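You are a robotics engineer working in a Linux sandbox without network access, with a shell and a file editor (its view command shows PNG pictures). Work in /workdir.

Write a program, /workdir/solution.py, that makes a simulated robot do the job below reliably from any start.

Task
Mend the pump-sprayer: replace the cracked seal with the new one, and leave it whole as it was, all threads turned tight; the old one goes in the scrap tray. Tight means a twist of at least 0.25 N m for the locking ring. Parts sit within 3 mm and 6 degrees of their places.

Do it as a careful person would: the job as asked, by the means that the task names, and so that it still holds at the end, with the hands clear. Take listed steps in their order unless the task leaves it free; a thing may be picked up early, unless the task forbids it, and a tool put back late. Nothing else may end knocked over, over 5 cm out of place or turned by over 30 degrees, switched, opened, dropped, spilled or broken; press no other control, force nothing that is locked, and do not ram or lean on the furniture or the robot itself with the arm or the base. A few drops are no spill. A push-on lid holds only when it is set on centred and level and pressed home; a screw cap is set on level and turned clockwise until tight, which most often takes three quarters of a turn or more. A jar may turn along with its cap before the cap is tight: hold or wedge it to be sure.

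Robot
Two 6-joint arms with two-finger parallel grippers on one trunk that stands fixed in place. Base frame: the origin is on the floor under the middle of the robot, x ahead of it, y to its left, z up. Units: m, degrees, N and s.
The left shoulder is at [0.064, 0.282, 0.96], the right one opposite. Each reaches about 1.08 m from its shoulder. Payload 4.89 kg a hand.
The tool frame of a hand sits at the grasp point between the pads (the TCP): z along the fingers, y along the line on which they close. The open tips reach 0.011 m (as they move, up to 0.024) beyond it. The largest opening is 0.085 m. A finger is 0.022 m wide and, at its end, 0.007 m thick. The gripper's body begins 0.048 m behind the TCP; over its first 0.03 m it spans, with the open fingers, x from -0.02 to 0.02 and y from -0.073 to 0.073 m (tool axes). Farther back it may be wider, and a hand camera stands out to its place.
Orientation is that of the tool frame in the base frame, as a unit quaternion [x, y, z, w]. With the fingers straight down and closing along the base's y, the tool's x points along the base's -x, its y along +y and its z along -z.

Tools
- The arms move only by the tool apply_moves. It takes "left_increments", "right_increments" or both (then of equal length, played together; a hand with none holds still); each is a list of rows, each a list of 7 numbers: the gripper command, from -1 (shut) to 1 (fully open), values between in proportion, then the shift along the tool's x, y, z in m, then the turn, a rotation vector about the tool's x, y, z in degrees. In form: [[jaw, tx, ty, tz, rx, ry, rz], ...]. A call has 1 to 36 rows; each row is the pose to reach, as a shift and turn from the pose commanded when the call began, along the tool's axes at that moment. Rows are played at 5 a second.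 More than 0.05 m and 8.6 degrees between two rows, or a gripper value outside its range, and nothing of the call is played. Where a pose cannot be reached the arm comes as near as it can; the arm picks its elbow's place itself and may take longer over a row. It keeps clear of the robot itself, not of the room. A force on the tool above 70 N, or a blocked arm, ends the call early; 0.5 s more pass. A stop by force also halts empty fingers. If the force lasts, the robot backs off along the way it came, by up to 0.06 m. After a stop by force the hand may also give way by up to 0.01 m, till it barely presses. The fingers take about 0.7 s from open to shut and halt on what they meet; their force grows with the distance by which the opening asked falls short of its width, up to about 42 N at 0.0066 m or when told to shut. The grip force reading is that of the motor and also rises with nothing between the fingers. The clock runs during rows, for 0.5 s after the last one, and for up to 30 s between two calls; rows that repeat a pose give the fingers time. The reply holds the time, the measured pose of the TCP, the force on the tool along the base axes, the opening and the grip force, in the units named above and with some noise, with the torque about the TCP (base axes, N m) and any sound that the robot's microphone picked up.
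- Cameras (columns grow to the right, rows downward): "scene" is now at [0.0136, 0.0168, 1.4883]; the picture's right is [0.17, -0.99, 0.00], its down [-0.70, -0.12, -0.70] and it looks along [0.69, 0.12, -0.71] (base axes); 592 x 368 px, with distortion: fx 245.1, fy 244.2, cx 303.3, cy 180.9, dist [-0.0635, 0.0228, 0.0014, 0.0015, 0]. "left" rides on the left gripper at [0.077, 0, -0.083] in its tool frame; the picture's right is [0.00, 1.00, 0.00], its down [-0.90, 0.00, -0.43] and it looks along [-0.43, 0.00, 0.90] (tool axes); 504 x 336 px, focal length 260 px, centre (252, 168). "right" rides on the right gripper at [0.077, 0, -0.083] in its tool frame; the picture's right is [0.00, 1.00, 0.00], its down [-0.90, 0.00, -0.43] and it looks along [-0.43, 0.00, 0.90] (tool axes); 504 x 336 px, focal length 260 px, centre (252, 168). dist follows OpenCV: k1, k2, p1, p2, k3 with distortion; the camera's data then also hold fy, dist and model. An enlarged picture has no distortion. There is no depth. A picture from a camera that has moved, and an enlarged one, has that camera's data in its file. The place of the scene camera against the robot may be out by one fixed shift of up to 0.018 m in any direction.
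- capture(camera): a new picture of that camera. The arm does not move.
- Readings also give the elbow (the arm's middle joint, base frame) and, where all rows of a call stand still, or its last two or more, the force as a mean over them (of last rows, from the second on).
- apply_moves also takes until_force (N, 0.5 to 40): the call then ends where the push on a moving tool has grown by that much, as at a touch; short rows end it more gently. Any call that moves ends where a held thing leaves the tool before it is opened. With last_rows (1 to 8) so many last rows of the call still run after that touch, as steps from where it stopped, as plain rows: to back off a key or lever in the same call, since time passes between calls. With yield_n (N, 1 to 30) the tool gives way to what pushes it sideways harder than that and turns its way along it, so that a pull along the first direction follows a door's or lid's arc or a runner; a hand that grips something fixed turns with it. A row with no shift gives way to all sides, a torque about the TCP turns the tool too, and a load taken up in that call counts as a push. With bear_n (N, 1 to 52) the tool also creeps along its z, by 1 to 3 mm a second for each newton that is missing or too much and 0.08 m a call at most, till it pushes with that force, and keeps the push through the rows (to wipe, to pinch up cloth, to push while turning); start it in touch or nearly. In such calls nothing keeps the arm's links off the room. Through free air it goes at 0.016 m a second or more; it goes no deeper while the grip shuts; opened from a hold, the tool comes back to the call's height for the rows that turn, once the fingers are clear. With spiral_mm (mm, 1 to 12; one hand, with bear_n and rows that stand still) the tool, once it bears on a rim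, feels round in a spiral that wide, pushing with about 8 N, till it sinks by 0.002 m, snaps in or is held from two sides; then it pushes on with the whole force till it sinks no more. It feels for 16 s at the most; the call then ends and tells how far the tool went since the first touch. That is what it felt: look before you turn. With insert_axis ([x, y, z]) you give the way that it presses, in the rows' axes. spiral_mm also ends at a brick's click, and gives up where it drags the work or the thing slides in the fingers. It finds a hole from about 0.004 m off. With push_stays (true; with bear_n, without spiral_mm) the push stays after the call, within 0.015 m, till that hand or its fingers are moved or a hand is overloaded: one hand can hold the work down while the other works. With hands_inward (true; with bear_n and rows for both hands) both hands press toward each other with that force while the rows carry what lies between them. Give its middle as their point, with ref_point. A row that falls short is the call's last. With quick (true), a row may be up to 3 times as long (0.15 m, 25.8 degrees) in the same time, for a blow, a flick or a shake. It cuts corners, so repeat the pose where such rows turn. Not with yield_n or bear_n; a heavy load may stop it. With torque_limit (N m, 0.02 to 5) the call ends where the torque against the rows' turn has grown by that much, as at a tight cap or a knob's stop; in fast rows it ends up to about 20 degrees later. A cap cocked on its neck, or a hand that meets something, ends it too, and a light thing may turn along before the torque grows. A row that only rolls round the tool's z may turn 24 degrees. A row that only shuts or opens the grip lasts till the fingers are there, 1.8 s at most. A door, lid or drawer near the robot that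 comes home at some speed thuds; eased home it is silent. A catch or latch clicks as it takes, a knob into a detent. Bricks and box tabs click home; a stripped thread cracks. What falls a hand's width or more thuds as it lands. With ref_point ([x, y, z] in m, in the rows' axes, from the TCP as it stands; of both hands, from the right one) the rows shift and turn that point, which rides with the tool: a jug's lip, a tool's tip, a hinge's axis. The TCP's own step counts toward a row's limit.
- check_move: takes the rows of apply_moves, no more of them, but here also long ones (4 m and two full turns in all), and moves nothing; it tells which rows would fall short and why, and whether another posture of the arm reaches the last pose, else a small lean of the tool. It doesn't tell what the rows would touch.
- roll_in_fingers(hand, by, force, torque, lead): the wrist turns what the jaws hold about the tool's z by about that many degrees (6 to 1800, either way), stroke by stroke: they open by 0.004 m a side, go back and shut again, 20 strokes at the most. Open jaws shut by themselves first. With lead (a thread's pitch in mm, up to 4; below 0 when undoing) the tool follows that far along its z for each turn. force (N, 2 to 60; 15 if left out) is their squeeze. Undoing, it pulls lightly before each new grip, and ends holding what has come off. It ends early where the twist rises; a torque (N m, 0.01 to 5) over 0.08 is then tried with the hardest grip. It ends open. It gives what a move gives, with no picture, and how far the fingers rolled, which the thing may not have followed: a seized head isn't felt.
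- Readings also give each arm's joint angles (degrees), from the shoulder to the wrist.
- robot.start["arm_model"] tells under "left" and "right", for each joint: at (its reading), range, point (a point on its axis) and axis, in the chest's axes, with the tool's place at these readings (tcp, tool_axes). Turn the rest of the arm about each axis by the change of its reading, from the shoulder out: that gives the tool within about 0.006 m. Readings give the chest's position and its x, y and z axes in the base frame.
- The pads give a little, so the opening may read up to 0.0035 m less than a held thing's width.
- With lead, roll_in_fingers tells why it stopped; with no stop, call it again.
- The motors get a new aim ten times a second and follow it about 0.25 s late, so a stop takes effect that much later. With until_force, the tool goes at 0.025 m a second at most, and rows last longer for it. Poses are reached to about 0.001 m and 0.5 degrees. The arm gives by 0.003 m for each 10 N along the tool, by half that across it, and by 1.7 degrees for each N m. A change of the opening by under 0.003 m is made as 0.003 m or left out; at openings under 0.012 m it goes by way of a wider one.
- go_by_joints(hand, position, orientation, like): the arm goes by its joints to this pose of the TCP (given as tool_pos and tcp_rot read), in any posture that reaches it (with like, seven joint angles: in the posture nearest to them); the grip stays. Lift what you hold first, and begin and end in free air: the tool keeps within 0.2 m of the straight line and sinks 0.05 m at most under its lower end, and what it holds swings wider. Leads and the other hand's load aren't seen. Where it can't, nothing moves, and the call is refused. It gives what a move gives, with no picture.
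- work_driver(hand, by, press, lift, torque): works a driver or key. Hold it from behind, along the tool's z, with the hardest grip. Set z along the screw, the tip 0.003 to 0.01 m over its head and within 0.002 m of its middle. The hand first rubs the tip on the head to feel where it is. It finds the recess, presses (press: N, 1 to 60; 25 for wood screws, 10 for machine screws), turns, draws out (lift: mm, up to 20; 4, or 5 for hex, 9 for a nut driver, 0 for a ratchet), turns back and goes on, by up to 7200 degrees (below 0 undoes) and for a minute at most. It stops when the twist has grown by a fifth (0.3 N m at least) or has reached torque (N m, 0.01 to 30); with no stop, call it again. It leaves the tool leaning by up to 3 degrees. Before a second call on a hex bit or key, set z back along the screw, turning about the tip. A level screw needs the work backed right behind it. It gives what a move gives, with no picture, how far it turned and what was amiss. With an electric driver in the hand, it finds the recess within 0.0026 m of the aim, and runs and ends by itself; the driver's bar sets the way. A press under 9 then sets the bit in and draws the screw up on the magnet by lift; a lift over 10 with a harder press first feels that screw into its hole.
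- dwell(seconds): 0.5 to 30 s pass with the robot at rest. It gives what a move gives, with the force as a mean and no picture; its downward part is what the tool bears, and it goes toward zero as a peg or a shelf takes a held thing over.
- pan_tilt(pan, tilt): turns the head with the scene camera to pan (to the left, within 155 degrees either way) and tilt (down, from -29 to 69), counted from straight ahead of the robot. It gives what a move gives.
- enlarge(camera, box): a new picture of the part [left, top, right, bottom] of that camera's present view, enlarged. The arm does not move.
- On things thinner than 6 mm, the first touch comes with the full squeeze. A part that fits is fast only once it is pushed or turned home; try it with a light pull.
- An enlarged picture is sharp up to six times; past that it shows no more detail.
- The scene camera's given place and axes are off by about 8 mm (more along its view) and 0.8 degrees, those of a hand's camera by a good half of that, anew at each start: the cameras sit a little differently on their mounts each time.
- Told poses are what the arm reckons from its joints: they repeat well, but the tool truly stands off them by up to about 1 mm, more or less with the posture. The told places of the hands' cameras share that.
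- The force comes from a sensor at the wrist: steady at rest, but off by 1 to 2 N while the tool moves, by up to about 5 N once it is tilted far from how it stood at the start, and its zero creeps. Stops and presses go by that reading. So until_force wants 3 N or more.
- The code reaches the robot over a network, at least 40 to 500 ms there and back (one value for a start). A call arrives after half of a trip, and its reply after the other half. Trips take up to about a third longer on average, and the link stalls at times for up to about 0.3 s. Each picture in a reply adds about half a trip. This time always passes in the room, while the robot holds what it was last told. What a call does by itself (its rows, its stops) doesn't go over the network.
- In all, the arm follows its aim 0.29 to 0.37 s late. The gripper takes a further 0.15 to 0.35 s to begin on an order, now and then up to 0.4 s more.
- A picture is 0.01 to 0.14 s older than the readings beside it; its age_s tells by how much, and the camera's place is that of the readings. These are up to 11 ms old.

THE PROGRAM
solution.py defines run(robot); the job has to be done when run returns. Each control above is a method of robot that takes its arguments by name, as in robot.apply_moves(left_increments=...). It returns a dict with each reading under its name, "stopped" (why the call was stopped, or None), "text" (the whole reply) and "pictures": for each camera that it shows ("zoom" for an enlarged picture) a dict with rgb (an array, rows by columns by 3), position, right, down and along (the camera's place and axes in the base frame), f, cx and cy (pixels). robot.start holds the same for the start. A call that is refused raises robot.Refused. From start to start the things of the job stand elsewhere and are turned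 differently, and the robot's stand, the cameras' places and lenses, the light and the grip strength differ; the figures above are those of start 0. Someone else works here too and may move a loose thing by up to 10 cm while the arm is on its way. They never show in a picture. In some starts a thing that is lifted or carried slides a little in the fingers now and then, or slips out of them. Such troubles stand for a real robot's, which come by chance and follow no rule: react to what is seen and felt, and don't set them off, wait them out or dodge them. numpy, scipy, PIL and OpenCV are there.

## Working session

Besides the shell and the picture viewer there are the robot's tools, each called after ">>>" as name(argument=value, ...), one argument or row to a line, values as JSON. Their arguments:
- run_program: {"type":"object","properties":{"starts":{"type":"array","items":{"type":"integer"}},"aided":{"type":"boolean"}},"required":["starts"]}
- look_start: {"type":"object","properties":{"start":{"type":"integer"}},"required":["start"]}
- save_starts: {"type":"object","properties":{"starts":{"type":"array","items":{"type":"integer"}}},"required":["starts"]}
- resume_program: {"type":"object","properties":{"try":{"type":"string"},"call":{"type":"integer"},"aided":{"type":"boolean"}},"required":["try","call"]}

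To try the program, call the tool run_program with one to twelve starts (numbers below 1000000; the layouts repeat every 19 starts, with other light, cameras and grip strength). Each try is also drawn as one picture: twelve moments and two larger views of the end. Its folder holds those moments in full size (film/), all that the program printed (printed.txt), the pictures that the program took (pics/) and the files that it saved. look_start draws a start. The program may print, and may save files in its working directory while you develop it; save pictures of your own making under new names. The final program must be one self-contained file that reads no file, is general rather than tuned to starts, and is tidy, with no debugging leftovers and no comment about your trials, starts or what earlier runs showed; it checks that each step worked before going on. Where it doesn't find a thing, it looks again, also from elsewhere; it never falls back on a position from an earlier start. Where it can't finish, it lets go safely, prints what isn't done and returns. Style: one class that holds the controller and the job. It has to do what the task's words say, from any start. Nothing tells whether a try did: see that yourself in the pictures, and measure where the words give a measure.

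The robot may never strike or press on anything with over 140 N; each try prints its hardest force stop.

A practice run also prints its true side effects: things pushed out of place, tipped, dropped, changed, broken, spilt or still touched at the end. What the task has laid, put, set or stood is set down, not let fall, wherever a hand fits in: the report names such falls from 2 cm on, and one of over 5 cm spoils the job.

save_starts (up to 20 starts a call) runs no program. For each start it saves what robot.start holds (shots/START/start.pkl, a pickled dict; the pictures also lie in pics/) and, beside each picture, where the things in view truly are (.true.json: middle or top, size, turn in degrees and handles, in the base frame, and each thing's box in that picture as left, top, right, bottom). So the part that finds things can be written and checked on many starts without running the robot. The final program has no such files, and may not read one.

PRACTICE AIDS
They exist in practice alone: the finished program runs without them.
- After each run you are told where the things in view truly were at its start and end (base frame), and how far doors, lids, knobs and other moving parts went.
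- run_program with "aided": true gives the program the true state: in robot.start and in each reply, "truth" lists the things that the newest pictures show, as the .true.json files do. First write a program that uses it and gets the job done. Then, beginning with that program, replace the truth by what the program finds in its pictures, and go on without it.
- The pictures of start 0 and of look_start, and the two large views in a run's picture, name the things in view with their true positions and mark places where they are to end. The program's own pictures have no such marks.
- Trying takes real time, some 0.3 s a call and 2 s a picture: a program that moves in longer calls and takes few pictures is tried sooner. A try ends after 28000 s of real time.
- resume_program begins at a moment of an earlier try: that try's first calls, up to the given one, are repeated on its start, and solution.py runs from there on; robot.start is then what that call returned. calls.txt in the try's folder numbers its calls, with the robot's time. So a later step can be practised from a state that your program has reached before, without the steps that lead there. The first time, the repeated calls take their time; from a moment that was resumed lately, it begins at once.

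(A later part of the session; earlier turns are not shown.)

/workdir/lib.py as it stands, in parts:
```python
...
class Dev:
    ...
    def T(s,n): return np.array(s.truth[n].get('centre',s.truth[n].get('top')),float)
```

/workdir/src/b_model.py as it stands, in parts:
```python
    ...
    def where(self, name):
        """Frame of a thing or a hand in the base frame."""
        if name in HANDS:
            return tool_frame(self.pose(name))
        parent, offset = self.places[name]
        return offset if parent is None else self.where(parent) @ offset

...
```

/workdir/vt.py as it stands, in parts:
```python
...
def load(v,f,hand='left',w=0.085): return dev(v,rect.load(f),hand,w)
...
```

View /workdir/tmp/b.png

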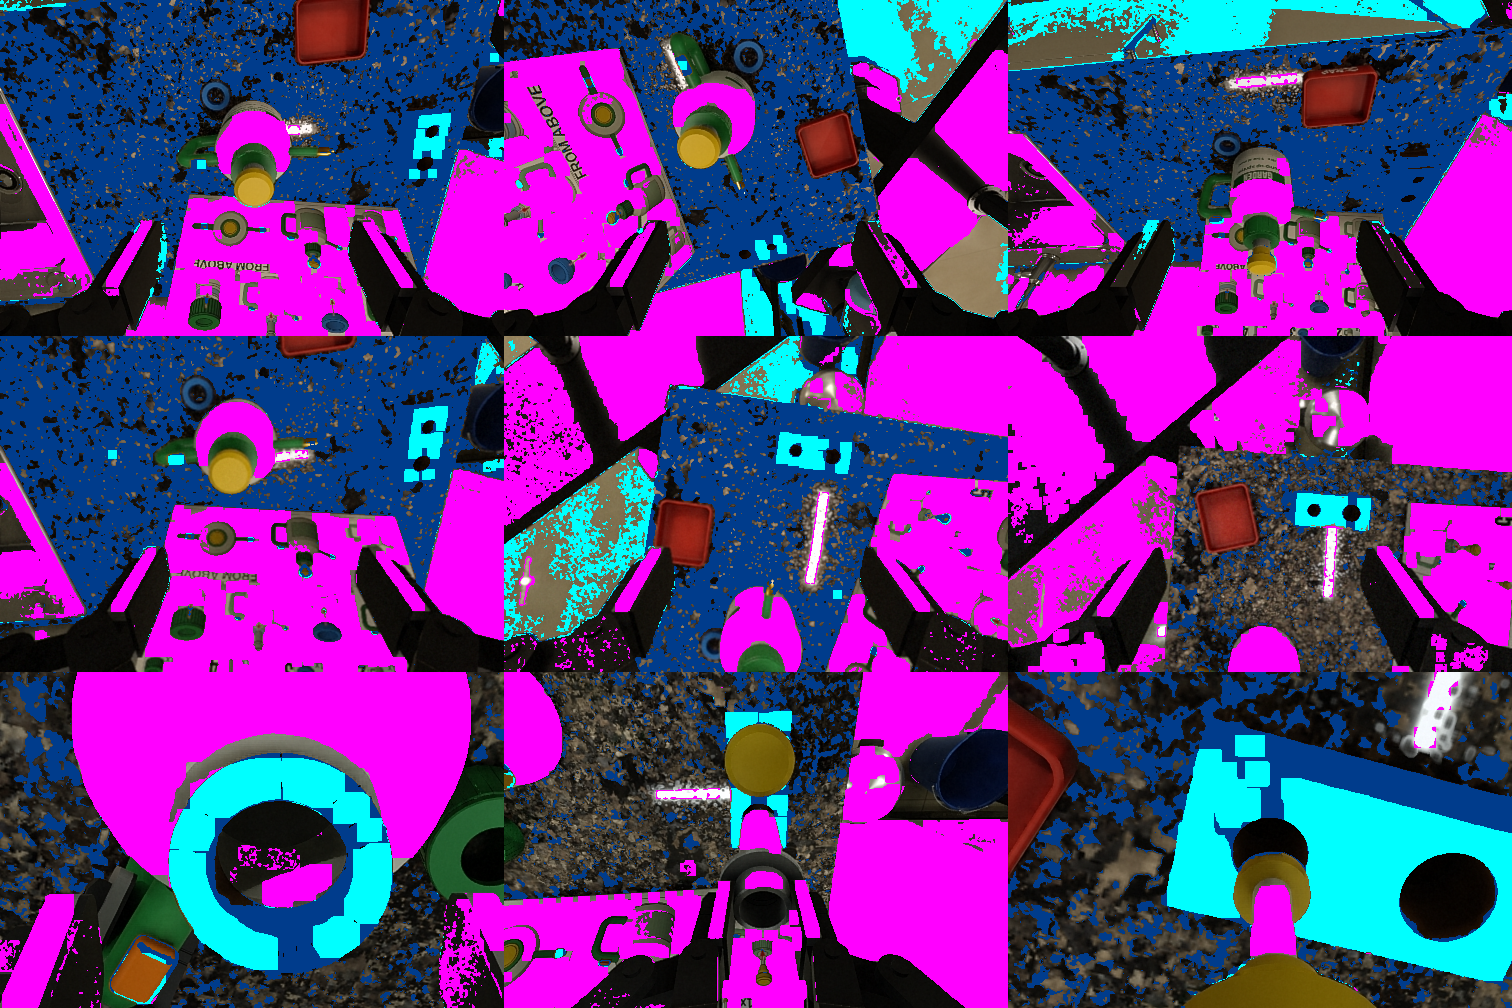

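```bash
cd /workdir && cat > t_col.py <<'E'
import os,pickle,cv2,numpy as np,json
np.set_printoptions(precision=2, suppress=True, linewidth=200)
from collections import defaultdict
def white(rgb):
    px=cv2.blur(rgb.astype('f4')/255,(5,5)).reshape(-1,3); top=px.max(1)
    px=px[(top>np.percentile(top,70))&(top<0.95)]
    sat=1-px.min(1)/px.max(1)
    return np.median(px[sat<np.percentile(sat,30)],0)
S=defaultdict(list); W=[]
for s in os.listdir('shots'):
    d=pickle.load(open(f'shots/{s}/start.pkl','rb'))
    for c,p in d['pictures'].items():
        rgb=cv2.GaussianBlur(p['rgb'].astype('f4')/255,(0,0),0.8); w=white(p['rgb'])
        H,Sa,V=cv2.cvtColor(rgb,cv2.COLOR_RGB2HSV).transpose(2,0,1); H=np.where(H>300,H-360,H)
        h2=cv2.cvtColor((rgb*(w.mean()/w)).astype('f4'),cv2.COLOR_RGB2HSV); h2[...,0]=(h2[...,0]+60)%360-60
        for t in json.load(open(f'shots/{s}/pics/000_{c}.true.json'))['things']:
            if 'box' not in t: continue
            l,tp,r,b=t['box']; m=np.zeros(H.shape,bool); m[tp:b,l:r]=1
            rule={'new seal':(H>180)&(H<250)&(Sa>.4),'pump plunger':(H>35)&(H<70)&(Sa>.55),'locking ring':(H>90)&(H<170)&(Sa>.35),'scrap tray':(H<18)&(Sa>.55),'parts block':(H>15)&(H<45)&(Sa>.4)&(V>.3),'pump sprayer tank':(Sa<.3)&(V>.4)}.get(t['name'])
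            if rule is None: continue
            if t['name']=='new seal':
                g=np.zeros(H.shape,bool); g[max(tp-6,0):b+6,max(l-6,0):r+6]=1; g&=~m&(V>.12)&(Sa>.05)
                if g.sum()>200: S['granite'].append(np.percentile(h2[g],[10,50,90],axis=0).T.ravel())
            m=cv2.erode((m&rule).astype('u1'),np.ones((3,3)))>0
            if m.sum()>25: S[t['name']].append(np.percentile(h2[m],[10,50,90],axis=0).T.ravel())
for k,v in S.items():
    v=np.array(v); print(k,len(v)); print('  min',v.min(0)); print('  med',np.median(v,0)); print('  max',v.max(0))
E
python3 t_col.py
```

```text
pump sprayer tank 92
  min [-30.68  37.64 104.65   0.     0.01   0.03   0.39   0.44   0.53]
  med [ 43.32 158.09 214.38   0.01   0.03   0.05   0.44   0.53   0.67]
  max [191.37 220.19 282.4    0.05   0.07   0.11   0.55   0.72   1.  ]
granite 84
  min [-21.26  11.33  28.44   0.01   0.09   0.2    0.12   0.16   0.23]
  med [ 15.65  26.62 217.25   0.05   0.19   0.32   0.15   0.25   0.38]
  max [ 26.07  40.59 263.77   0.18   0.28   0.44   0.29   0.38   0.63]
pump plunger 76
  min [44.13 47.67 49.03  0.6   0.65  0.78  0.19  0.28  0.32]
  med [47.52 49.58 50.67  0.75  0.85  0.95  0.38  0.63  0.76]
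  max [49.45 61.89 64.52  0.85  0.94  0.99  0.58  0.94  0.98]
locking ring 84
  min [123.08 126.26 129.86   0.45   0.58   0.62   0.09   0.12   0.14]
  med [127.74 131.21 136.17   0.56   0.68   0.74   0.23   0.27   0.38]
  max [135.53 137.3  141.77   0.7    0.82   0.87   0.36   0.43   0.64]
scrap tray 88
  min [-1.79 -0.36  2.87  0.51  0.55  0.82  0.12  0.18  0.23]
  med [1.91 3.19 4.28 0.64 0.71 0.89 0.33 0.48 0.6 ]
  max [3.55 4.56 6.75 0.78 0.85 0.94 0.48 0.7  0.83]
parts block 79
  min [24.2  26.61 28.44  0.28  0.31  0.38  0.29  0.3   0.31]
  med [28.21 29.56 31.37  0.37  0.42  0.62  0.35  0.51  0.58]
  max [31.16 31.84 34.13  0.58  0.62  0.67  0.52  0.69  0.76]
new seal 79
  min [213.34 214.31 215.73   0.57   0.61   0.68   0.05   0.2    0.27]
  med [215.01 215.94 220.01   0.68   0.73   0.88   0.25   0.48   0.64]
  max [217.31 219.04 228.17   0.8    0.84   0.96   0.51   0.86   1.  ]
```

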